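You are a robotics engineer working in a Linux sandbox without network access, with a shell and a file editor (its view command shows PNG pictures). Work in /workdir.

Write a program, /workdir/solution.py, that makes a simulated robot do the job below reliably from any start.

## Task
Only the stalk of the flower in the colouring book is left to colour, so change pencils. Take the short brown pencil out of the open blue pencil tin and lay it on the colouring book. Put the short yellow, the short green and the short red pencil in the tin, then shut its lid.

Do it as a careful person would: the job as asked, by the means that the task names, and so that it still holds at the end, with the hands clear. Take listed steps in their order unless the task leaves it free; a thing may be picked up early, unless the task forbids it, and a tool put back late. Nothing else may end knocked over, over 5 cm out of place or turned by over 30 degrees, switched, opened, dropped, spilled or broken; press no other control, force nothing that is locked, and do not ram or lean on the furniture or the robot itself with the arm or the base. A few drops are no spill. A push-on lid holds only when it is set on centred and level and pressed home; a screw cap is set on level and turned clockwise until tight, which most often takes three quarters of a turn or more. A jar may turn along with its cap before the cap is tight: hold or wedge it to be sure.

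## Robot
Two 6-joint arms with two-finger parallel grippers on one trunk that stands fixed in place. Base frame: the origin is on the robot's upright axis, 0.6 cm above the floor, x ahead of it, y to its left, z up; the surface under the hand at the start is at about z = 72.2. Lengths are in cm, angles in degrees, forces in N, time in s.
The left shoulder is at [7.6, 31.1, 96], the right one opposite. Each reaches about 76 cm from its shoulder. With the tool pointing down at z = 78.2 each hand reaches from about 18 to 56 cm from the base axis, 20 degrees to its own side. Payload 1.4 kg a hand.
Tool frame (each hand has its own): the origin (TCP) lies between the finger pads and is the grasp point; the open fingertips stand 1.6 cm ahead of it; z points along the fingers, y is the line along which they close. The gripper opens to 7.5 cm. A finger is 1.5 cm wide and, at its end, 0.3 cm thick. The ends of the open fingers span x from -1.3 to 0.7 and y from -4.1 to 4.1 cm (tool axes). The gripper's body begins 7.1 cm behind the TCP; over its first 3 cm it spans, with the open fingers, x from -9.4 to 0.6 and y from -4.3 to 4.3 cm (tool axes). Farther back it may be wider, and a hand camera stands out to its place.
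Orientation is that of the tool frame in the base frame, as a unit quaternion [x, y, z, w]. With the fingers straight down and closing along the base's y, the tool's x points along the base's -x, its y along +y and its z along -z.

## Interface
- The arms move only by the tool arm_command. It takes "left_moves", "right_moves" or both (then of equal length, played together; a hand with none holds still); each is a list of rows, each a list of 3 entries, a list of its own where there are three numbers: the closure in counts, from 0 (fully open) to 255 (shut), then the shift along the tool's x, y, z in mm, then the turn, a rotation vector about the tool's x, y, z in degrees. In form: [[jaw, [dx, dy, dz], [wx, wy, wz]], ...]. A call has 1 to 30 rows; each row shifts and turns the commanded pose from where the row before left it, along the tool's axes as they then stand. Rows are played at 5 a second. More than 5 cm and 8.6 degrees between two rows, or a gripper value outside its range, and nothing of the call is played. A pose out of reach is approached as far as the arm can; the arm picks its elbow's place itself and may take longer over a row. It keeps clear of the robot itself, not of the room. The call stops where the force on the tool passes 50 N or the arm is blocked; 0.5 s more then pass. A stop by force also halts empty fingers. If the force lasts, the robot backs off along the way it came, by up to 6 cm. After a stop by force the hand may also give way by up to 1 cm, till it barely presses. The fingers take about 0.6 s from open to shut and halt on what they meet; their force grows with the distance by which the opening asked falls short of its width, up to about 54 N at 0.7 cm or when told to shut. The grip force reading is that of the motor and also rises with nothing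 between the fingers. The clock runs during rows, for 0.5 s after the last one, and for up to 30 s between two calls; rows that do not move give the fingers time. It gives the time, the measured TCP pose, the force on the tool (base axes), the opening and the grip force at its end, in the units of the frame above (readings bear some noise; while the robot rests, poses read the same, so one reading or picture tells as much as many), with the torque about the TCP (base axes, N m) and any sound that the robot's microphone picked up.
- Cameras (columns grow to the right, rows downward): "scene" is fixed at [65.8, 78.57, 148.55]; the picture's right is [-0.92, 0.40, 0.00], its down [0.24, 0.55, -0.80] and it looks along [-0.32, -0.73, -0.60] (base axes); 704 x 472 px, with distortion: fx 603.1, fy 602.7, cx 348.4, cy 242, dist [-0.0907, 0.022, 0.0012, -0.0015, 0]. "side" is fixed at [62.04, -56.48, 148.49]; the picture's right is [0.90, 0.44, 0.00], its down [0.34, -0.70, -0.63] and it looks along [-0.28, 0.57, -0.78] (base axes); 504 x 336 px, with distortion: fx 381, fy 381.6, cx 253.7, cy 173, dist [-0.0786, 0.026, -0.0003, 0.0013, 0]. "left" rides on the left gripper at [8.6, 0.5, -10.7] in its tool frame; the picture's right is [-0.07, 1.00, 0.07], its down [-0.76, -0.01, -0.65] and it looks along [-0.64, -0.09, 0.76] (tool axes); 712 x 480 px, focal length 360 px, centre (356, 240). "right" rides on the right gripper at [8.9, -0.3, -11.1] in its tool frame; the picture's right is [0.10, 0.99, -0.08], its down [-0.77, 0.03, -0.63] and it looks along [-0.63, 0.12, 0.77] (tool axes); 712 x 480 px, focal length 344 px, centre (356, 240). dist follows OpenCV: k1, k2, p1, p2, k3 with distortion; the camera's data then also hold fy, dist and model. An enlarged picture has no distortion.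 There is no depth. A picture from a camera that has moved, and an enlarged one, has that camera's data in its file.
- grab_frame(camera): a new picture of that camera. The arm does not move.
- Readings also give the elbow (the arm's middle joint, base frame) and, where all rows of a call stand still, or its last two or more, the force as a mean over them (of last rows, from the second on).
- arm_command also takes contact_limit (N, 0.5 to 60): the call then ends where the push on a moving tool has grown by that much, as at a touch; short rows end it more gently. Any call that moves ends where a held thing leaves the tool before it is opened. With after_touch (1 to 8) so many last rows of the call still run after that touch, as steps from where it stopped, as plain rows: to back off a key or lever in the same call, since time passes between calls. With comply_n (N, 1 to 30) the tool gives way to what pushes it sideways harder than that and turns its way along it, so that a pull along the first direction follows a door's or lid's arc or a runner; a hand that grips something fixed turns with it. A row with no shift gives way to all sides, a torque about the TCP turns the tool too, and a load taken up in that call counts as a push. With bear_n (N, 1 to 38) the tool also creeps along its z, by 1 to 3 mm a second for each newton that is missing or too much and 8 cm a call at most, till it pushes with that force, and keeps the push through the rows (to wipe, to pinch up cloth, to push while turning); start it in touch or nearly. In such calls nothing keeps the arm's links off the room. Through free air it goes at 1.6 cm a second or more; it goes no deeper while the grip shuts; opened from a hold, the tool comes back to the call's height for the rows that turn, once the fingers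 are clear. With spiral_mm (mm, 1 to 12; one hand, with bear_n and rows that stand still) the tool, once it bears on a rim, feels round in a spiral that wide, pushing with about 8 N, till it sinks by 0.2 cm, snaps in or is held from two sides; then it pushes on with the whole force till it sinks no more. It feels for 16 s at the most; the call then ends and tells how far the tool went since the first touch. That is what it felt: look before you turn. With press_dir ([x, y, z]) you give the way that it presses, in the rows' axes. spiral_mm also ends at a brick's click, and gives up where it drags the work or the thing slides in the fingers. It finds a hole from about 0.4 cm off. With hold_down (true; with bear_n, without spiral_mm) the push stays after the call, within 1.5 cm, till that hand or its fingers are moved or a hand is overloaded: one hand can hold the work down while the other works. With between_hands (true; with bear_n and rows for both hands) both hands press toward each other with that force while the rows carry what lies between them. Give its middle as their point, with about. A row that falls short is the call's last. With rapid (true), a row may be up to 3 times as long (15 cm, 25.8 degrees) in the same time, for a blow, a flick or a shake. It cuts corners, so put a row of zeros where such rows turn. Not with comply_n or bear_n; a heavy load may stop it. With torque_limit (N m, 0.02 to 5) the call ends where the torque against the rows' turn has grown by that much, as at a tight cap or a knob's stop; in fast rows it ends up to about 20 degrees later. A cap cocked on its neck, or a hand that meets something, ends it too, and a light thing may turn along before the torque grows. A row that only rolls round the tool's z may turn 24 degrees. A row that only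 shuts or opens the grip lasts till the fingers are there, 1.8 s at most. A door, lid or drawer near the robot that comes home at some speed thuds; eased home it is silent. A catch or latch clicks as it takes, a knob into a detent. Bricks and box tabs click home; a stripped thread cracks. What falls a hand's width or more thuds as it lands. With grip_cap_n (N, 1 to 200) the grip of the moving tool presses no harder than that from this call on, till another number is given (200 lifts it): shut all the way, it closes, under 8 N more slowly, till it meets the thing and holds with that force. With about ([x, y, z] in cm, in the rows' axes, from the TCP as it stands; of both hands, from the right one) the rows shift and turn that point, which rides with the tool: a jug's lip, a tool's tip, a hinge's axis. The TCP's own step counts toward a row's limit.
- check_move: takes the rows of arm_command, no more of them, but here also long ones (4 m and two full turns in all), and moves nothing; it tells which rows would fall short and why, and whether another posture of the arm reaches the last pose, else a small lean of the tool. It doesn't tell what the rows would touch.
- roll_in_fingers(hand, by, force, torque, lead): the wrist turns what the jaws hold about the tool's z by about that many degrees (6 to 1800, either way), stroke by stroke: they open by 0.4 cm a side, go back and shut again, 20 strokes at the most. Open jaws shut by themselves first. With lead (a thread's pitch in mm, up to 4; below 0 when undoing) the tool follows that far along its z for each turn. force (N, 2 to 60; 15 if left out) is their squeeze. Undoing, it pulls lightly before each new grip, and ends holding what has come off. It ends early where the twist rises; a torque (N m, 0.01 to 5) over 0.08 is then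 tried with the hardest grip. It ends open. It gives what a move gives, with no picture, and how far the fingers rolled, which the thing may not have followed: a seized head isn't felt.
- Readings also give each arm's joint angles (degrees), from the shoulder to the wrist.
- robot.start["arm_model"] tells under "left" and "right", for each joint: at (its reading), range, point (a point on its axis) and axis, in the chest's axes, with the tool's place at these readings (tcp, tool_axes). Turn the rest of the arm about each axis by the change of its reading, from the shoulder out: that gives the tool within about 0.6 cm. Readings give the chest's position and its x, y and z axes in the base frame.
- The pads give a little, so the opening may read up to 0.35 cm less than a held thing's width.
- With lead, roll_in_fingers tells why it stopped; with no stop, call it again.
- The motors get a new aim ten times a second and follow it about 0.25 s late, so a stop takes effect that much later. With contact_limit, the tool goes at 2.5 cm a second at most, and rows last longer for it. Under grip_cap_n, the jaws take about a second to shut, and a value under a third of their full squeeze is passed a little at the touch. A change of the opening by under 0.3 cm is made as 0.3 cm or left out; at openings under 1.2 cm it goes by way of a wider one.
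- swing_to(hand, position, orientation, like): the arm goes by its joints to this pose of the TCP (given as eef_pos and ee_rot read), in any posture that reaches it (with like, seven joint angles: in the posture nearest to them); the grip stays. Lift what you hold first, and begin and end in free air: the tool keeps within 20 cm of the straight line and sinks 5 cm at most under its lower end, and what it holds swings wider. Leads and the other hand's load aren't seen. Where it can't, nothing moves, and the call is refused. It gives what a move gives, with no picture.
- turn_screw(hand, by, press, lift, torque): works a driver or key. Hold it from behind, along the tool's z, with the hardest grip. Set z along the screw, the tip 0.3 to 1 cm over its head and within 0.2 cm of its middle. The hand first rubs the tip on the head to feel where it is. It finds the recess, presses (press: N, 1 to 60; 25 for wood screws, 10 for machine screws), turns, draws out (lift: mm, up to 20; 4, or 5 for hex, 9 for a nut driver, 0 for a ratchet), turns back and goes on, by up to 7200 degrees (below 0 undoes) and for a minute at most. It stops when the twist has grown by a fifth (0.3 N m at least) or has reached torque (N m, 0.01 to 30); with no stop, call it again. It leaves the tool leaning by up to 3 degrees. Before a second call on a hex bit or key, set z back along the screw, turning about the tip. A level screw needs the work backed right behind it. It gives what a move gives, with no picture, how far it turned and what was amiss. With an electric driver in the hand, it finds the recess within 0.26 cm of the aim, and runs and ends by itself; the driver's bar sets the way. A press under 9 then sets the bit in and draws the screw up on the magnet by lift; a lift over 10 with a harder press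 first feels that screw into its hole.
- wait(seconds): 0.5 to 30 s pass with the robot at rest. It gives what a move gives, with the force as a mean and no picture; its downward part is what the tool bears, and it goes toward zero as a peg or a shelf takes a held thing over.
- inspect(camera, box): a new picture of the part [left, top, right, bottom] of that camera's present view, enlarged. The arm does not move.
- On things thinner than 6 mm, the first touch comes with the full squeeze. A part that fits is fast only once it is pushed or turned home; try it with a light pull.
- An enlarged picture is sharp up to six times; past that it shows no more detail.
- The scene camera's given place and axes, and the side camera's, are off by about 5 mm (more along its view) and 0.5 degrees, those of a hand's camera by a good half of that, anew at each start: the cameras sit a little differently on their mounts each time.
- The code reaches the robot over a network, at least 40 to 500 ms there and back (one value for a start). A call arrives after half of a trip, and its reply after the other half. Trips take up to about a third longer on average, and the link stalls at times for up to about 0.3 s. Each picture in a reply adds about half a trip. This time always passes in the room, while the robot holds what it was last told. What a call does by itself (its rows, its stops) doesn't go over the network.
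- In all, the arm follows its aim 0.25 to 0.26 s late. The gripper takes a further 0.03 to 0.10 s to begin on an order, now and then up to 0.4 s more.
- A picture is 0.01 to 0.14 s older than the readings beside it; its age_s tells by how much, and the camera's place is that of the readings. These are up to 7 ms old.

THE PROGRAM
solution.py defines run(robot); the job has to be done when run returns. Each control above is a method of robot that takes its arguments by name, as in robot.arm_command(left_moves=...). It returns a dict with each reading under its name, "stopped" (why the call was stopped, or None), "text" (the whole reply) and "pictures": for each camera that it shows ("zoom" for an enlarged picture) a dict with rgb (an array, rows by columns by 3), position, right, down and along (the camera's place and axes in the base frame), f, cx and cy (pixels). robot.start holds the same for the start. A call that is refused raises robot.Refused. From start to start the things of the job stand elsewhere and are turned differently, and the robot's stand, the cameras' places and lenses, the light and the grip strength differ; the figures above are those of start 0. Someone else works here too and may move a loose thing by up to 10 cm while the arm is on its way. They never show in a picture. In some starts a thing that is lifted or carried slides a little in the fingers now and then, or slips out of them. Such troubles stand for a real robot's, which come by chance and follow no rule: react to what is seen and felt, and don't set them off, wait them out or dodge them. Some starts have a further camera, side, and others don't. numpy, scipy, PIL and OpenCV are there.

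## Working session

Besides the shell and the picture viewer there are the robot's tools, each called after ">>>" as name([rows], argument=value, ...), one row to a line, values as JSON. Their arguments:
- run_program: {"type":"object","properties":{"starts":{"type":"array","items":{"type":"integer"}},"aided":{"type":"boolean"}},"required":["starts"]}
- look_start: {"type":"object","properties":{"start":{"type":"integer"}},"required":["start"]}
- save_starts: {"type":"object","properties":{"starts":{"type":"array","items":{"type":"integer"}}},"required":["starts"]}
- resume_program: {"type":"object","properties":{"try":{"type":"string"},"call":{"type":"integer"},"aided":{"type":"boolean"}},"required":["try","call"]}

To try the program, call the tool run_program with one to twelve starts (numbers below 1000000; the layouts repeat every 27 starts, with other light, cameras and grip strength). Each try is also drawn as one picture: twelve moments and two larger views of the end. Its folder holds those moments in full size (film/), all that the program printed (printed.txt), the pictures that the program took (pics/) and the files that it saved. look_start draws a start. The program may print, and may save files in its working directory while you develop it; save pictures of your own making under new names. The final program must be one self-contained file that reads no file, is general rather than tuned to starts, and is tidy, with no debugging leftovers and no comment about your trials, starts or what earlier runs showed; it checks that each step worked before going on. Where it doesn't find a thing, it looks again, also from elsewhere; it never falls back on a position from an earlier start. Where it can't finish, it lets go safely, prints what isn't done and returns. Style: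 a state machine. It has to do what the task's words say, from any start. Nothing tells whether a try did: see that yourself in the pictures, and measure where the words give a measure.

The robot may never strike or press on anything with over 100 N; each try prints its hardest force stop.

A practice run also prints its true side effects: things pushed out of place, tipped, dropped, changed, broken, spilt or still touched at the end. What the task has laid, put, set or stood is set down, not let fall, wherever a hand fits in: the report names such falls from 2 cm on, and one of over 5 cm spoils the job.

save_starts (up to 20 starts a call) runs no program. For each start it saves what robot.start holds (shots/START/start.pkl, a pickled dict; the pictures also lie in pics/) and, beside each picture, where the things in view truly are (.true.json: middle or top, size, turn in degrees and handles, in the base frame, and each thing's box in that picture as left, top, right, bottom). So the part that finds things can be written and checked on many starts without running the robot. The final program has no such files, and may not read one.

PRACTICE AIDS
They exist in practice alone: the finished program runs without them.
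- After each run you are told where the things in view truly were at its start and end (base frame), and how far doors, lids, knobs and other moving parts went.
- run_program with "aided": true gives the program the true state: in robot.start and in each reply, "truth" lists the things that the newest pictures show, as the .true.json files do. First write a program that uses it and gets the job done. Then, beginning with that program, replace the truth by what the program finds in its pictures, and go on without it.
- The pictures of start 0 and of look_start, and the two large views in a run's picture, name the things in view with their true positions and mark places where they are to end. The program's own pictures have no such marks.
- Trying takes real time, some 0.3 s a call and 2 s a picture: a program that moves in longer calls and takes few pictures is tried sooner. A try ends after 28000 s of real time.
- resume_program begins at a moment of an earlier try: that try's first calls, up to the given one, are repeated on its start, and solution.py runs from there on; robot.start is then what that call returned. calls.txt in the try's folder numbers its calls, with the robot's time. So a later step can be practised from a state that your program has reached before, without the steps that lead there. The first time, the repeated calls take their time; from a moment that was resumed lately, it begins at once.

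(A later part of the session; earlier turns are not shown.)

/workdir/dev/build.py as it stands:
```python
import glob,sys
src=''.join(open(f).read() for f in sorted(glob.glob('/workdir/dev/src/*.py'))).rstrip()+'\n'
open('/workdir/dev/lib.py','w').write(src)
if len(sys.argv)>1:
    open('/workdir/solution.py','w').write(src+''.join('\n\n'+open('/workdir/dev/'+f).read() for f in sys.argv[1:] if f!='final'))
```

```bash
cd /workdir/dev; python build.py final; wc /workdir/solution.py; cat src/10_geometry.py src/30_views.py
```

```text
 1918 11151 93103 /workdir/solution.py
"""Change the pencils in the pencil tin and shut its lid.

The hand cameras first calibrate both arms and the scene camera against one another, so that all that follows
is seen and planned in one frame. Lengths are in cm, angles in degrees, forces in N.
"""
import collections
import contextlib
import functools
import itertools
from dataclasses import dataclass, replace

import cv2
import numpy as np
from scipy import ndimage, optimize, sparse, spatial
from scipy.sparse.csgraph import connected_components
from scipy.spatial.transform import Rotation

AHEAD, LEFT, UP = np.eye(3)


class Setback(Exception):
    """A step did not work; the state machine decides whether to try again."""


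# ---------------------------------------------------------------- geometry

def norm(v):
    return np.linalg.norm(v, axis=-1)


def unit(v):
    return v / np.maximum(norm(v), 1e-12)[..., None]


def dot(a, b):
    return np.sum(a * b, axis=-1)


def apply(matrix, v):
    return np.einsum('...ij,...j->...i', matrix, v)


def placed(points, pos, axes):
    """Points of a frame, given that frame's pose (or a stack of poses)."""
    return points @ np.swapaxes(axes, -1, -2) + np.asarray(pos)[..., None, :]


def turn(axis, degrees):
    a = np.radians(degrees)[..., None, None]
    k = np.cross(np.eye(3), np.asarray(axis, float)[..., None, :])
    return np.eye(3) + np.sin(a) * k + (1 - np.cos(a)) * (k @ k)


def turn_by(vector):
    return turn(unit(vector), norm(vector))


def turn_of(matrix):
    return Rotation.from_matrix(matrix).as_rotvec(degrees=True)


def heading(degrees):
    a = np.radians(degrees)
    return np.stack([np.cos(a), np.sin(a), np.zeros_like(a)], -1)


def bearing(v):
    return np.degrees(np.arctan2(v[..., 1], v[..., 0]))


def wrap(degrees, period=360.0):
    return (degrees + period / 2) % period - period / 2


def ramp(x, zero, one):
    return np.clip((x - zero) / (one - zero), 0, 1)


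def grid(*values):
    return [g.ravel() for g in np.meshgrid(*[np.asarray(v, float) for v in values], indexing='ij')]


def tool_axes(yaw, pitch=0.0, roll=0.0):
    """Fingers down with the camera looking towards `yaw`; pitch swings the tips that way, roll to its left."""
    return turn(UP, yaw) @ turn(AHEAD, roll) @ turn(-LEFT, pitch) @ np.diag([-1.0, 1.0, -1.0])


def box_distance(points, low, high):
    """Signed distance from an axis-aligned box."""
    out = np.maximum(np.asarray(low) - points, points - np.asarray(high))
    return norm(np.maximum(out, 0)) + np.minimum(out.max(-1), 0)


def segment_distance(points, a, b):
    share = np.clip(dot(points - a, b - a) / dot(b - a, b - a), 0, 1)
    return norm(points - a - share[..., None] * (b - a))


def meeting_point(origins, rays):
    across = np.eye(3) - rays[:, :, None] * rays[:, None, :]
    return np.linalg.solve(across.sum(0) + 1e-9 * np.eye(3), apply(across, origins).sum(0))


# ---------------------------------------------------------------- pictures

class SceneCamera:
    name = 'scene'

    def __init__(self):
        self.errors, self.spread = np.zeros(6), np.array([0.5, 0.5, 0.5, 0.35, 0.35, 0.35])
        self.q = None

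    @staticmethod
    def camera_pose(view, errors):
        return view.given_pos + errors[:3], turn_by(errors[3:]) @ view.given_axes


class View:
    """A picture with its camera's calibrated pose; `free` marks the pixels that no arm covers."""

    def __init__(self, picture, owner, arms):
        self.owner, self.q = owner, owner.q
        self.f, self.centre = picture['f'], np.array([picture['cx'], picture['cy']]) - 0.5
        self.rgb = np.ascontiguousarray(picture['rgb'], np.uint8)
        if picture.get('dist') is not None:
            lens = np.array([[self.f, 0, self.centre[0]], [0, self.f, self.centre[1]], [0, 0, 1]])
            self.rgb = cv2.undistort(self.rgb, lens, np.array(picture['dist'], float))
        self.size = np.array(self.rgb.shape[1::-1])
        self.given_pos = np.array(picture['position'], float)
        self.given_axes = turn_by(turn_of(np.transpose([picture[k] for k in ('right', 'down', 'along')])))
        self.pos, self.axes = owner.camera_pose(self, owner.errors)
        self.tints = {}
        self.free = np.ones(self.rgb.shape[:2], np.uint8)
        for arm in arms:
            for solid in arm.solids()[:-1 if arm is owner else None]:
                self.cover(self.free, solid)

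    def balanced(self):
        """The picture with the desk's grey made neutral."""
        pixels = self.rgb[::4, ::4][self.free[::4, ::4] > 0] + 1.0
        top = pixels.max(1, initial=1)
        grey = (pixels.min(1, initial=255) > 0.72 * top) & (top < 250) & (top > 0.5 * np.percentile(np.r_[top, 0], 90))
        white = np.median(pixels[grey], 0) if grey.sum() > 200 else np.full(3, 150.0)
        return cv2.GaussianBlur((self.rgb / white).astype(np.float32), (0, 0), 0.7)

    def project(self, points):
        local = (points - self.pos) @ self.axes
        return local[..., :2] / np.maximum(local[..., 2:], 0.05) * self.f + self.centre

    def rays(self, pixels):
        flat = (np.asarray(pixels, float) - self.centre) / self.f
        return unit(np.concatenate([flat, np.ones_like(flat[..., :1])], -1) @ self.axes.T)

    def cover(self, mask, solid):
        solid = solid[(solid - self.pos) @ self.axes[:, 2] > 1]
        if len(solid) > 2:
            cv2.fillConvexPoly(mask, cv2.convexHull(np.round(self.project(solid)).astype(np.int32)), 0)

    def sample(self, image, points):
        """What an image of this view holds at a row or a table of points; zero outside it."""
        pixels = self.project(points).astype(np.float32)
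        values = cv2.remap(image, pixels.reshape(-1, *pixels.shape[-2:]), None, cv2.INTER_LINEAR)
        return values.reshape(points.shape[:-1] + image.shape[2:])

    def sees(self, points):
        return self.sample(self.free, points) > 0


def sheet(centre, half, cell):
    """A level square of points, laid out like a picture from above."""
    steps = np.arange(-half, half + cell / 2, cell)
    return centre + steps[None, :, None] * AHEAD - steps[:, None, None] * LEFT


# ---------------------------------------------------------------- calibration

def keypoints(view, focus):
    """Pixels and descriptors of corners, found once in the picture and once in it as seen from above."""
    grey = np.ascontiguousarray(view.rgb[..., 1])
    free = cv2.erode(view.free, np.ones((21, 21), np.uint8))
    cell = 0.07
    plan = sheet(focus, 32, cell)
    found = []
    for flat in (False, True):
        image, mask = (view.sample(grey, plan), view.sample(free, plan)) if flat else (grey, free)
        sift = cv2.SIFT_create(1500, contrastThreshold=0.02)
        corners, marks = sift.detectAndCompute(image, cv2.erode(mask, np.ones((9, 9), np.uint8)))
        pixels = np.array([corner.pt for corner in corners]).reshape(-1, 2) - 0.25
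        if flat:
            pixels = view.project(plan[0, 0] + cell * pixels @ [AHEAD, -LEFT])
        found.append((pixels, unit(np.sqrt(marks)) if len(pixels) else np.zeros((0, 128), np.float32)))
    return found


def pair_up(first, second):
    """Indices of the descriptors that are clearly each other's best match."""
    if min(len(first), len(second)) < 2:
        return np.zeros((0, 2), int)
    likeness = first @ second.T
    index, best, back = np.arange(len(first)), likeness.argmax(1), likeness.argmax(0)
    top = likeness[index, best]
    likeness[index, best] = 0
    return np.stack([index, best], 1)[(1 - top < 0.55 * (1 - likeness.max(1))) & (back[best] == index)]


def landmarks(views, focus):
    """Points seen in several views, and their sightings as (view, point, pixel)."""
    found = [keypoints(view, focus) for view in views]
    counts = np.array([[len(pixels) for pixels, _ in sets] for sets in found])
    first = np.r_[0, np.cumsum(counts)[:-1]].reshape(counts.shape)
    pixels = np.vstack([pixels for sets in found for pixels, _ in sets])
    seen_in = np.repeat(np.arange(len(views)), counts.sum(1))
    links = [np.zeros((0, 2), int)]
    for i, j in itertools.combinations(range(len(views)), 2):
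        pairs = np.vstack([pair_up(found[i][k][1], found[j][k][1]) + first[[i, j], k] for k in (0, 1)])
        if len(pairs) >= 14:
            a, b = ((pixels[ends] - views[v].centre) / views[v].f for ends, v in zip(pairs.T, (i, j)))
            agree = cv2.findEssentialMat(a, b, np.eye(3), cv2.RANSAC, 0.999, 0.003)[1]
            if agree is not None and agree.sum() >= 14:
                links.append(pairs[agree.ravel() > 0])
    links = np.vstack(links)
    graph = sparse.coo_matrix((np.ones(len(links)), tuple(links.T)), shape=(len(pixels),) * 2)
    group = connected_components(graph, directed=False)[1]
    origins = np.array([view.pos for view in views])[seen_in]
    rays = np.vstack([view.rays(pixels[seen_in == i]) for i, view in enumerate(views)])
    points, members = [], []
    for g in np.flatnonzero(np.bincount(group) >= 2):
        own = np.flatnonzero(group == g)
        point = meeting_point(origins[own], rays[own])
        if (len(set(seen_in[own])) == len(own) and np.min(rays[own] @ rays[own].T) < 0.98
                and np.min(dot(unit(point - origins[own]), rays[own])) > 0.98):
            points.append(point)
            members.append(own)
    if len(points) < 60:
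        raise Setback('the pictures have too little in common to calibrate the arms')
    own = np.concatenate(members)
    return np.array(points), (seen_in[own], np.repeat(np.arange(len(points)), [len(m) for m in members]), pixels[own])


def pose_slopes(view):
    """How the camera shifts and turns for one spread of each of its owner's errors."""
    owner = view.owner
    pos, axes = owner.camera_pose(view, owner.errors)
    moved = [owner.camera_pose(view, owner.errors + change) for change in np.diag(0.01 * owner.spread)]
    return 100 * np.transpose([np.r_[p - pos, turn_of(a @ axes.T)] for p, a in moved])


def fingertip_pixels(view, errors):
    """Where the ends of the open fingers should show in their hand's picture."""
    tips = placed(FINGERTIP * [[1, -1, 1], [1, 1, 1]], *view.owner.pose(view.q, errors))
    pos, axes = view.owner.camera_pose(view, errors)
    local = (tips - pos) @ axes
    return local[:, :2] / local[:, 2:] * view.f + view.centre


def find_fingertips(views):
    """Where they do show: the tops of the two shapes that stay dark in all of a hand's pictures."""
    scale, half = 4, 40
    steady = np.percentile([view.rgb.max(-1) for view in views], 75, axis=0).astype(np.float32)
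    tips = []
    for guess in fingertip_pixels(views[0], views[0].owner.errors):
        patch = cv2.getRectSubPix(steady, (2 * half + 1,) * 2, tuple(np.round(guess)))
        patch = cv2.resize(patch, None, fx=scale, fy=scale)
        dark, light = np.percentile(patch, [2, 70])
        labels = ndimage.label(patch < 0.6 * dark + 0.4 * light)[0]
        rows, cols = np.nonzero(labels == np.argmax(np.bincount(labels[-1], labels[-1] > 0)))
        if not 0 < rows.min() < scale * (2 * half - 5):
            return None
        end = np.array([cols[rows < rows.min() + 2.5 * scale].mean() + 0.5, rows.min()])
        tips.append(np.round(guess) - half - 0.5 + end / scale)
    return np.array(tips)


def page_height(points, focus):
    """The height that most landmarks near the middle of the book share."""
    heights = points[norm((points - focus)[:, :2]) < 11, 2]
    if len(heights) < 20:
        raise Setback('the print on the book was not made out')
    near = np.abs(heights[:, None] - heights) < 0.12
    return np.median(heights[near[near.sum(1).argmax()]])


def calibrate(views, focus):
    """Bundle adjustment of the errors of the arms and the scene camera, with the book's page at `focus` as level.

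    Returns the landmarks that fit in three views or more.
    """
    points, (seen_in, which, pixels) = landmarks(views, focus)
    owners = list(dict.fromkeys(view.owner for view in views))
    ends = np.cumsum([len(owner.errors) for owner in owners])
    columns = {owner: slice(end - len(owner.errors), end) for owner, end in zip(owners, ends)}
    count = len(views)
    play = np.tile([0.04, 0.04, 0.04, 0.09, 0.09, 0.09], count)
    state = np.concatenate([owner.errors / owner.spread for owner in owners] + [np.zeros(6 * count)])
    slopes = np.hstack([np.zeros((6 * count, ends[-1])), np.diag(play)])
    focal = np.array([view.f for view in views])[seen_in, None]
    aimed = (pixels - np.array([view.centre for view in views])[seen_in]) / focal
    known, wanted = np.eye(len(state)), np.zeros(len(state))
    for arm in (owner for owner in owners if isinstance(owner, Arm)):
        own = [view for view in views if view.owner is arm]
        tips, due = find_fingertips(own), fingertip_pixels(own[0], arm.errors)
        if tips is not None:
            slope = np.zeros((4, len(state)))
            slope[:, columns[arm]] = np.transpose([(fingertip_pixels(own[0], arm.errors + change) - due).ravel()
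                                                   for change in np.diag(arm.spread)])
            known += 2 * slope.T @ slope
            wanted += 2 * slope.T @ ((tips - due).ravel() + slope @ state)
    for step, tolerance in enumerate(np.maximum(30 * 0.75 ** np.arange(24), 0.8)):
        if step % 3 == 0:
            for i, view in enumerate(views):
                slopes[6 * i:6 * i + 6, columns[view.owner]] = pose_slopes(view)
        back = np.array([view.axes.T for view in views])[seen_in]
        offset = points[which] - np.array([view.pos for view in views])[seen_in]
        local = apply(back, offset)
        depth = np.maximum(local[:, 2:], 3)
        miss = (local[:, :2] / depth - aimed) * focal
        weight = (norm(miss) < 6 * tolerance) / np.hypot(tolerance, norm(miss)) * 2
        by_point = back[:, :2] - (local[:, :2] / depth)[..., None] * back[:, 2:]
        by_point *= (weight[:, None] * focal / depth)[..., None]
        by_view = np.concatenate([-by_point, np.radians(np.cross(by_point, offset[:, None]))], 2)
        rows = np.arange(len(miss) + 1)
        view_part = sparse.bsr_matrix((by_view, seen_in, rows), shape=(2 * len(miss), 6 * count)).tocsr()
        point_part = sparse.bsr_matrix((by_point, which, rows), shape=(2 * len(miss), 3 * len(points))).tocsr()
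        stiffness = np.tile(np.eye(3) * 0.01 / tolerance ** 2, (len(points), 1, 1))
        np.add.at(stiffness, which, np.swapaxes(by_point, 1, 2) @ by_point)
        residual = (miss * weight[:, None]).ravel()
        strain = point_part.T @ residual
        if tolerance < 1:
            above = points[:, 2] - page_height(points, focus)
            level = ((norm((points - focus)[:, :2]) < 11) & (np.abs(above) < 0.25)) / (0.06 ** 2 + above ** 2)
            stiffness[:, 2, 2] += level
            strain[2::3] += level * above
        give = sparse.bsr_matrix((np.linalg.inv(stiffness), np.arange(len(points)), np.arange(len(points) + 1)))
        coupling = view_part.T @ point_part
        reduced = (view_part.T @ view_part - coupling @ give @ coupling.T).toarray()
        pull = view_part.T @ residual - coupling @ (give @ strain)
        change = np.linalg.solve(slopes.T @ reduced @ slopes + known, wanted - known @ state - slopes.T @ pull)
        points = points - (give @ (strain + coupling.T @ (slopes @ change))).reshape(-1, 3)
        state += change
        for owner in owners:
            owner.errors = state[columns[owner]] * owner.spread
        for view, extra in zip(views, (state[ends[-1]:] * play).reshape(-1, 6)):
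            pos, axes = view.owner.camera_pose(view, view.owner.errors)
            view.pos, view.axes = pos + extra[:3], turn_by(extra[3:]) @ axes
    return points[np.bincount(which[norm(miss) < 1.5], minlength=len(points)) >= 3]
```

```bash
cd /workdir/dev; cat src/40_things.py
```

```text
# ---------------------------------------------------------------- the things and how they are found

# Hue, its tolerance, and the saturation from which a colour counts in full.
COLOURS = {'red': (-1, 11, 0.4), 'brown': (17, 11, 0.25), 'yellow': (44, 11, 0.4), 'green': (127, 25, 0.3),
           'pink': (-26, 13, 0.28), 'blue': (215, 12, 0.38)}
AIM_ERROR = 0.005  # of a calibrated camera, in radians
PENCIL_RADIUS = 0.37
BOOK_THICKNESS = 0.45
BOOK_SHAPE = 1.16
BOOK_CELL = 0.3
TIN_WALL, TIN_FLOOR, LID_THICKNESS, LID_OVERHANG, CATCH_HEIGHT = 0.4, 0.33, 0.3, 0.22, 0.5
LID_UP, LID_DOWN = 110.0, 2.0


def tint(view, colour):
    """How much each pixel is of this colour, from 0 to 1."""
    if colour not in view.tints:
        hue, saturation, value = cv2.split(cv2.cvtColor(view.balanced, cv2.COLOR_RGB2HSV))
        middle, tolerance, full = COLOURS[colour]
        view.tints[colour] = (ramp(np.abs(wrap(hue - middle)), 1.4 * tolerance, 0.9 * tolerance)
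                              * ramp(saturation, 0.5 * full, full) * ramp(value * saturation, 0.03, 0.07))
    return view.tints[colour]


def from_above(views, colour, plan, tin=None):
    """The mean tint at a table of points over the views that see them, and how many do."""
    seen = [view.sees(plan) & (tin is None or ~tin.hides(view.pos, plan)) for view in views]
    total = sum(view.sample(tint(view, colour), plan) * s for view, s in zip(views, seen))
    count = np.sum(seen, 0)
    return (total / np.maximum(count, 1)).astype(np.float32), count


def best_match(plan, image, yaws, respond):
    """Score, place and yaw at which a filter answers most; it gets the picture with that yaw along its rows."""
    middle = (len(image) - 1) / 2
    found = []
    for yaw in yaws:
        spin = cv2.getRotationMatrix2D((middle, middle), float(yaw), 1)
        answer = respond(cv2.warpAffine(image, spin, image.shape, flags=cv2.INTER_LINEAR | cv2.WARP_INVERSE_MAP))
        _, score, _, pixel = cv2.minMaxLoc(answer)
        col, row = np.clip(np.round(spin @ [*pixel, 1]).astype(int), 0, len(image) - 1)
        found.append((score, plan[row, col], float(yaw)))
    return max(found, key=lambda match: match[0])


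def mean_over(image, along, across, cell):
    size = tuple(2 * int(extent / cell / 2) + 1 for extent in (along, across))
    return cv2.blur(image, size, borderType=cv2.BORDER_CONSTANT)


@dataclass
class Book:
    """Its own x runs from the pink near edge to the far one, from the middle of its page."""
    centre: np.ndarray
    yaw: float
    half: np.ndarray
    pattern: np.ndarray

    def local(self, points):
        return (points - self.centre) @ turn(UP, self.yaw)

    def inset(self, points):
        """How far inside its outline the points are."""
        return (self.half - np.abs(self.local(points)[..., :2])).min(-1)


def largest_patch(mask):
    labels, count = ndimage.label(mask)
    return labels == 1 + np.argmax(np.bincount(labels.ravel())[1:]) if count else labels > 0


def find_book(views, near):
    cell = 0.2
    plan = sheet(near, 30, cell)
    pink = ndimage.binary_opening(from_above(views, 'pink', plan)[0] > 0.55, np.ones((3, 3)))
    patch = pink & largest_patch(ndimage.binary_dilation(pink, iterations=5))  # a pencil may lie across it
    if patch.sum() * cell ** 2 < 70:
        return None
    yaw = wrap(cv2.minAreaRect(plan[patch][:, :2].astype(np.float32))[2], 90)
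    local = plan[patch] @ turn(UP, yaw)
    front = np.percentile(local[:, 0], 0.3)
    right, left = np.percentile(local[local[:, 0] < front + 8, 1], [0.3, 99.7])
    if not 15 < left - right < 27:
        return None
    half = np.array([BOOK_SHAPE, 1]) * (left - right) / 2
    centre = turn(UP, yaw) @ [front + half[0], (left + right) / 2, near[2]]
    return Book(centre, yaw, half, pink_or_not(views, page_plan(centre, yaw)))


def page_plan(centre, yaw):
    return placed(sheet(np.zeros(3), 15, BOOK_CELL), centre, turn(UP, yaw))


def pink_or_not(views, plan, tin=None):
    pink, count = from_above(views, 'pink', plan, tin)
    return (2 * pink - 1) * (count > 0)


def track_book(views, book, tin):
    """The book where its pink now shows, if that is clearly elsewhere."""
    plan = sheet(book.centre, 27, BOOK_CELL)
    image = pink_or_not(views, plan, tin)

    def respond(reach, turned):
        answer = cv2.filter2D(np.minimum(turned, 3 * turned), -1, book.pattern + 1, borderType=cv2.BORDER_CONSTANT)
        return answer * BOOK_CELL ** 2 / 2 - 1e3 * (norm(plan - book.centre) > reach)

    def pink_area(centre, yaw):
        pink = np.maximum(pink_or_not(views, page_plan(centre, yaw), tin), 0)
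        return np.sum(pink * (book.pattern + 1)) * BOOK_CELL ** 2 / 2

    score, place, yaw = best_match(plan, image, book.yaw + np.arange(-36, 37, 3), functools.partial(respond, 12))
    unmoved = best_match(plan, image, [book.yaw], functools.partial(respond, 1))[0]
    if score > unmoved + 25 and pink_area(place, yaw) > max(pink_area(book.centre, book.yaw), 40):
        return replace(book, centre=place, yaw=yaw)
    return book


@dataclass
class Tin:
    """Its own x runs from the catch to the hinge, from the middle of its underside."""
    foot: np.ndarray
    yaw: float
    depth: float
    length: float
    height: float
    lid: float

    @property
    def axes(self):
        return turn(UP, self.yaw)

    @property
    def is_open(self):
        return self.lid > 45

    @property
    def half(self):
        return np.array([self.depth, self.length]) / 2

    @property
    def lid_half(self):
        return np.r_[self.half + LID_OVERHANG, LID_THICKNESS / 2]

    def local(self, points):
        return (points - self.foot) @ self.axes

    def inset(self, points):
        """How far inside its walls the points are."""
        return (self.half - TIN_WALL - np.abs(self.local(points)[..., :2])).min(-1)

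    def lid_frame(self):
        """The middle of the lid and its axes: x towards the hinge, z out of its top."""
        hinge = self.foot + self.axes @ [self.depth / 2 + 0.1, 0, self.height + LID_THICKNESS / 2]
        axes = self.axes @ turn(LEFT, self.lid)
        return hinge - (self.depth / 2 + 0.1) * axes[:, 0], axes

    def lid_distance(self, points):
        middle, axes = self.lid_frame()
        return box_distance((points - middle) @ axes, -self.lid_half, self.lid_half)

    def wall_distance(self, points):
        beside = np.abs(self.inset(points) + TIN_WALL / 2) - TIN_WALL / 2
        above = points[..., 2] - self.foot[2] - self.height
        return np.hypot(np.maximum(beside, 0), np.maximum(above, 0)) + np.minimum(np.maximum(beside, above), 0)

    def hides(self, eye, points):
        """Whether a wall or the lid stands between the eye and each point."""
        up, along, across = self.height / 2 * UP, *(self.axes[:, :2] * (self.half - TIN_WALL / 2)).T
        lid_middle, lid = self.lid_frame()
        panels = [(self.foot + up + s * a, b, up) for a, b in ((along, across), (across, along)) for s in (-1, 1)]
        panels.append((lid_middle, *(lid * self.lid_half).T[:2]))
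        hidden, sight = np.zeros(points.shape[:-1], bool), points - eye
        for middle, a, b in panels:
            axes = np.transpose([a / (a @ a), b / (b @ b), np.cross(a, b)])
            start, way = (eye - middle) @ axes, sight @ axes
            share = -start[2] / (way[..., 2] + 1e-9)
            hidden |= ((share > 0) & (share < 1) & (np.abs(start[0] + share * way[..., 0]) < 1.05)
                       & (np.abs(start[1] + share * way[..., 1]) < 1.05))
        return hidden

    def outline(self, eye):
        """Points on the edges that bound the tin and its lid as the eye sees them, and the way outwards at each."""
        spread = np.linspace(-0.8, 0.8, 14)[:, None]
        if self.is_open:
            tray = np.r_[self.half, self.height / 2]
            boxes = [(self.foot + tray * UP, self.axes, tray), (*self.lid_frame(), self.lid_half)]
        else:
            whole = np.r_[self.half + LID_OVERHANG / 2, (self.height + LID_THICKNESS + CATCH_HEIGHT / 2) / 2]
            boxes = [(self.foot + whole * UP, self.axes * [way, way, 1], whole) for way in (1, -1)]
        points, outwards = [], []
        for centre, axes, half in boxes:
            for k, sign in ((0, -1), (1, -1), (1, 1)):
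                out, along = sign * axes[:, k], axes[:, 1 - k]
                middle = centre + half[k] * out
                normal = unit(np.cross(along, middle - eye))
                normal *= np.sign(normal @ out)
                corner = middle + np.sign(normal @ axes[:, 2]) * half[2] * axes[:, 2]
                corner -= (0.2 if corner[2] < self.foot[2] + 0.1 else 0.06) * normal
                points.append(corner + spread * half[1 - k] * along)
                outwards.append(np.tile(normal, (len(spread), 1)))
        return np.vstack(points), np.vstack(outwards)


def tin_edges(view, tin, reach):
    """Where blue ends near each point of the tin's outline, and whether it clearly does."""
    cell = 0.04
    points, outwards = tin.outline(view.pos)
    offsets = np.arange(-reach - 0.4, reach + 0.4, cell)
    probes = points[:, None] + offsets[:, None] * outwards[:, None]
    fall = -ndimage.gaussian_filter1d(view.sample(tint(view, 'blue'), probes), 2, axis=1, order=1) * 5
    fall *= ndimage.minimum_filter1d(view.sees(probes), 15, axis=1) * (np.abs(offsets) < reach)
    peaks = (fall > 0.25) & (fall == ndimage.maximum_filter1d(fall, 5, axis=1))
    outermost = len(offsets) - 1 - np.argmax(peaks[:, ::-1], 1)
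    return probes[np.arange(len(points)), outermost], outwards, peaks.any(1)


def fit_tin(views, tin, spread):
    """Fit place, yaw, size and lid angle to the outline; also the share of the tray's outline that agrees."""
    start = np.r_[tin.foot, tin.yaw, 1, 1, tin.lid]

    def build(x):
        x = start + x * spread
        return Tin(x[:3], x[3], tin.depth * x[4] * x[5], tin.length * x[4], tin.height * x[4], x[6])

    def misses(x):
        return np.array([dot(build(x).outline(view.pos)[0] - found, outwards)
                         for view, (found, outwards, _) in zip(views, edges)])

    x = np.zeros(len(start))
    for reach in (2.2, 1.2, 0.6, 0.3):
        edges = [tin_edges(view, build(x), reach) for view in views]
        clear = np.array([edge[2] for edge in edges])
        x = optimize.least_squares(lambda x: np.r_[(misses(x) * clear).ravel() * 3 / reach, np.repeat(x / 4, 16)],
                                   x, loss='cauchy', max_nfev=12, x_scale=1.0).x
    best = build(x)
    tray = slice(0, clear.shape[1] // 2)
    in_sight = np.array([view.sees(best.outline(view.pos)[0]) for view in views])[:, tray]
    return best, (clear & (np.abs(misses(x)) < 0.2))[:, tray].sum() / max(in_sight.sum(), 30)


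def find_tin(views, near, known=None):
    cell = 0.25
    depth, length, height = (known.depth, known.length, known.height) if known else (11.25, 17.0, 1.6)
    size_spread = [0.002, 0.002] if known else [0.06, 0.02]
    spread = np.r_[1, 1, 0.01, 5, size_spread, 4]
    if known:
        tin, agreement = fit_tin(views, known, spread)
        if agreement > 0.6:
            return tin
    plan = sheet(near + height / 2 * UP, 36, cell)

    def respond(image):
        inside, whole = mean_over(image, depth, length, cell), mean_over(image, depth + 3, length + 3, cell)
        return inside + 1.3 * (inside - whole)

    blue = cv2.morphologyEx(from_above(views, 'blue', plan)[0], cv2.MORPH_CLOSE, np.ones((9, 9), np.uint8))
    _, place, yaw = best_match(plan, blue ** 2, range(-60, 61, 4), respond)
    tin = Tin(np.r_[place[:2], near[2]], yaw, depth, length, height, known.lid if known else LID_UP)
    tin, agreement = fit_tin(views, tin, spread)
    return tin if agreement > 0.45 else None


@dataclass
class Pencil:
    colour: str
    centre: np.ndarray
    axis: np.ndarray
    length: float

    @property
    def ends(self):
        return self.centre + np.outer([-0.5, 0.5], self.length * self.axis)

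    def moved(self, pos, axes):
        return replace(self, centre=pos + axes @ self.centre, axis=axes @ self.axis)

    def seen_from(self, pos, axes):
        return replace(self, centre=(self.centre - pos) @ axes, axis=self.axis @ axes)

    def off_by(self, other):
        """How far the other lies beside it or is turned against it on the desk; a shift along it counts half."""
        along, across, _ = (other.centre - self.centre) @ turn(UP, bearing(self.axis))
        return max(np.hypot(along / 2, across), self.length * abs(np.cross(self.axis, other.axis)[2]))


def pencil_strip(view, pencil, along, across, tin):
    """Points on and beside a pencil as it faces the camera, the sideways direction, and what is in sight."""
    sideways = unit(np.cross(pencil.axis, pencil.centre - view.pos))
    points = pencil.centre + along[:, None, None] * pencil.axis + across[:, None] * sideways
    return points, sideways, view.sees(points) & ~tin.hides(view.pos, points)


def align_pencil(views, asides, pencil, tin, loose, reach):
    """Move a pencil's axis onto the middle of its paint; also new `asides`, and how many cuts through it were seen.

    `asides` is how far beside that axis each view shows it, and `loose` how far its height may be off.
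    """
    cell = 0.03
    along, across = np.linspace(-0.4, 0.4, 17) * pencil.length, np.arange(-reach, reach, cell)
    level = unit(np.cross(UP, pencil.axis))
    basis = np.array([level, np.cross(pencil.axis, level)])
    spread = np.array([1, loose, 1, loose, *(AIM_ERROR * norm(pencil.centre - view.pos) for view in views)])
    rows, offsets = [], []
    for view, aside, own in zip(views, asides, np.eye(len(views))):
        points, sideways, seen = pencil_strip(view, pencil, along, aside + across, tin)
        paint = view.sample(tint(view, pencil.colour), points) > 0.5
        first, last = np.argmax(paint, 1), len(across) - 1 - np.argmax(paint[:, ::-1], 1)
        middle, width = (across[first] + across[last]) / 2, (last - first) * cell
        good = (paint.any(1) & (width > 0.22) & (width < 1.15) & ~paint[:, 0] & ~paint[:, -1]
                & (seen | (np.abs(across - middle[:, None]) > 0.45)).all(1))
        effects = np.kron(np.c_[np.ones(len(along)), along / (pencil.length / 2)], basis @ sideways)
        rows.append(np.c_[effects, np.tile(own, (len(along), 1))][good])
        offsets.append(aside + middle[good])
    rows, offsets = np.vstack(rows), np.concatenate(offsets)
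    weights = np.ones(len(rows))
    for _ in range(4):
        x = np.linalg.solve(rows.T * weights @ rows + np.diag((0.15 / spread) ** 2), rows.T * weights @ offsets)
        weights = 1 / (1 + ((rows @ x - offsets) / 0.15) ** 2)
    axis = unit(pencil.axis + x[2:4] @ basis / (pencil.length / 2))
    return replace(pencil, centre=pencil.centre + x[:2] @ basis, axis=axis), x[4:], int((weights > 0.3).sum())


def centre_pencil(views, asides, pencil, tin, lengths):
    """Slide a pencil along its axis until it covers the paint and the sharpened wood."""
    cell = 0.05
    along = np.arange(-10, 10, cell)
    evidence = np.zeros(len(along))
    for view, aside in zip(views, asides):
        points, _, seen = pencil_strip(view, pencil, along, aside + np.array([-0.6, 0.6, -0.08, 0, 0.08]), tin)
        colours = view.sample(view.balanced, points) + 0.02
        shares = colours / colours.sum(-1, keepdims=True)
        ridge = np.minimum(norm(shares[:, 2:] - shares[:, :1]), norm(shares[:, 2:] - shares[:, 1:2]))
        wood = ramp(ridge, 0.025, 0.05) * ramp(np.max(shares[:, 2:, :2], -1) - shares[:, 2:, 2], 0, 0.04)
        part = np.maximum(view.sample(tint(view, pencil.colour), points)[:, 2:] * ramp(ridge, -0.06, 0.05), wood)
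        clarity = norm(np.cross(pencil.axis, unit(pencil.centre - view.pos)))
        evidence += clarity * seen[:, 3] * (2 * part.max(1) - 1)
    shift, length = grid(np.arange(-3, 3, cell), lengths)
    total = np.cumsum(evidence)
    score = np.interp(shift + length / 2, along, total) - np.interp(shift - length / 2, along, total)
    weights = np.exp(0.7 * (score - score.max()) - 0.5 * np.abs(shift))
    shift, length = np.array([shift, length]) @ weights / weights.sum()
    return replace(pencil, centre=pencil.centre + shift * pencil.axis, length=length)


def paint_share(views, pencil, tin, asides=()):
    """How much of the pencil's shaft, where it is in sight, shows its colour."""
    along, across = np.linspace(-0.3, 0.3, 13) * pencil.length, np.linspace(-0.3, 0.3, 5)
    shares = []
    for view, aside in itertools.zip_longest(views, asides, fillvalue=0.0):
        points, _, seen = pencil_strip(view, pencil, along, aside + across, tin)
        shares.extend(view.sample(tint(view, pencil.colour), points).max(1)[seen.all(1)])
    return np.sum(shares) / (len(shares) + 1)


def refine_pencil(views, pencil, tin, loose=0.4, lengths=None):
    """The pencil as the views show it near this guess, or None if they do not."""
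    asides = np.zeros(len(views))
    for reach in (1.6, 1.1, 0.8):
        pencil = replace(pencil, centre=pencil.centre + max(tin.foot[2] + PENCIL_RADIUS - pencil.centre[2], 0) * UP)
        pencil, asides, cuts = align_pencil(views, asides, pencil, tin, loose, reach)
        if cuts < 6:
            return None
        pencil = centre_pencil(views, asides, pencil, tin, [pencil.length] if lengths is None else lengths)
    return pencil if paint_share(views, pencil, tin, asides) > 0.5 else None


def held_pencil(views, held, pose, tin):
    """How a pencil now lies in the fingers, in which it may have slid or swung."""
    best, most = held, 0.0
    for swing in np.arange(-48.0, 49, 12):
        spin = turn(LEFT, swing)
        seen = refine_pencil(views, held.moved(PAD - spin @ PAD, spin).moved(*pose), tin, loose=0.01)
        if seen and (score := paint_share(views, seen, tin) - 0.06 * np.sqrt(abs(swing))) > most:
            best, most = seen.seen_from(*pose), score
    return replace(best, centre=best.centre * [1, 0, 1], axis=unit(best.axis * [1, 0, 1]))


def spot_pencils(views, colour, plan, tin, lengths):
    """The stripes of this colour over a table of points that are most like a short pencil, the best first."""
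    cell = plan[0, 1, 0] - plan[0, 0, 0]

    def respond(image):
        core, end = mean_over(image, 6.3, 0.5, cell), mean_over(image, 1.5, 0.5, cell)
        beside = np.maximum(*(np.roll(core, round(d / cell), 0) for d in (-1.5, 1.5)))
        beyond = np.maximum(*(np.roll(end, round(d / cell), 1) for d in (-6.5, 6.5)))
        return core - 0.7 * beside - 0.4 * beyond

    paint, count = from_above(views, colour, plan, tin)
    paint *= count / (count + 0.4)
    for _ in range(3):
        score, place, yaw = best_match(plan, paint, range(-90, 90, 5), respond)
        if score < 0.3:
            break
        pencil = refine_pencil(views, Pencil(colour, place, heading(yaw), np.mean(lengths)), tin, lengths=lengths)
        if pencil and -0.6 < pencil.centre[2] - place[2] < 1.8:
            yield pencil
        paint[norm(plan - place) < 3] = 0
```

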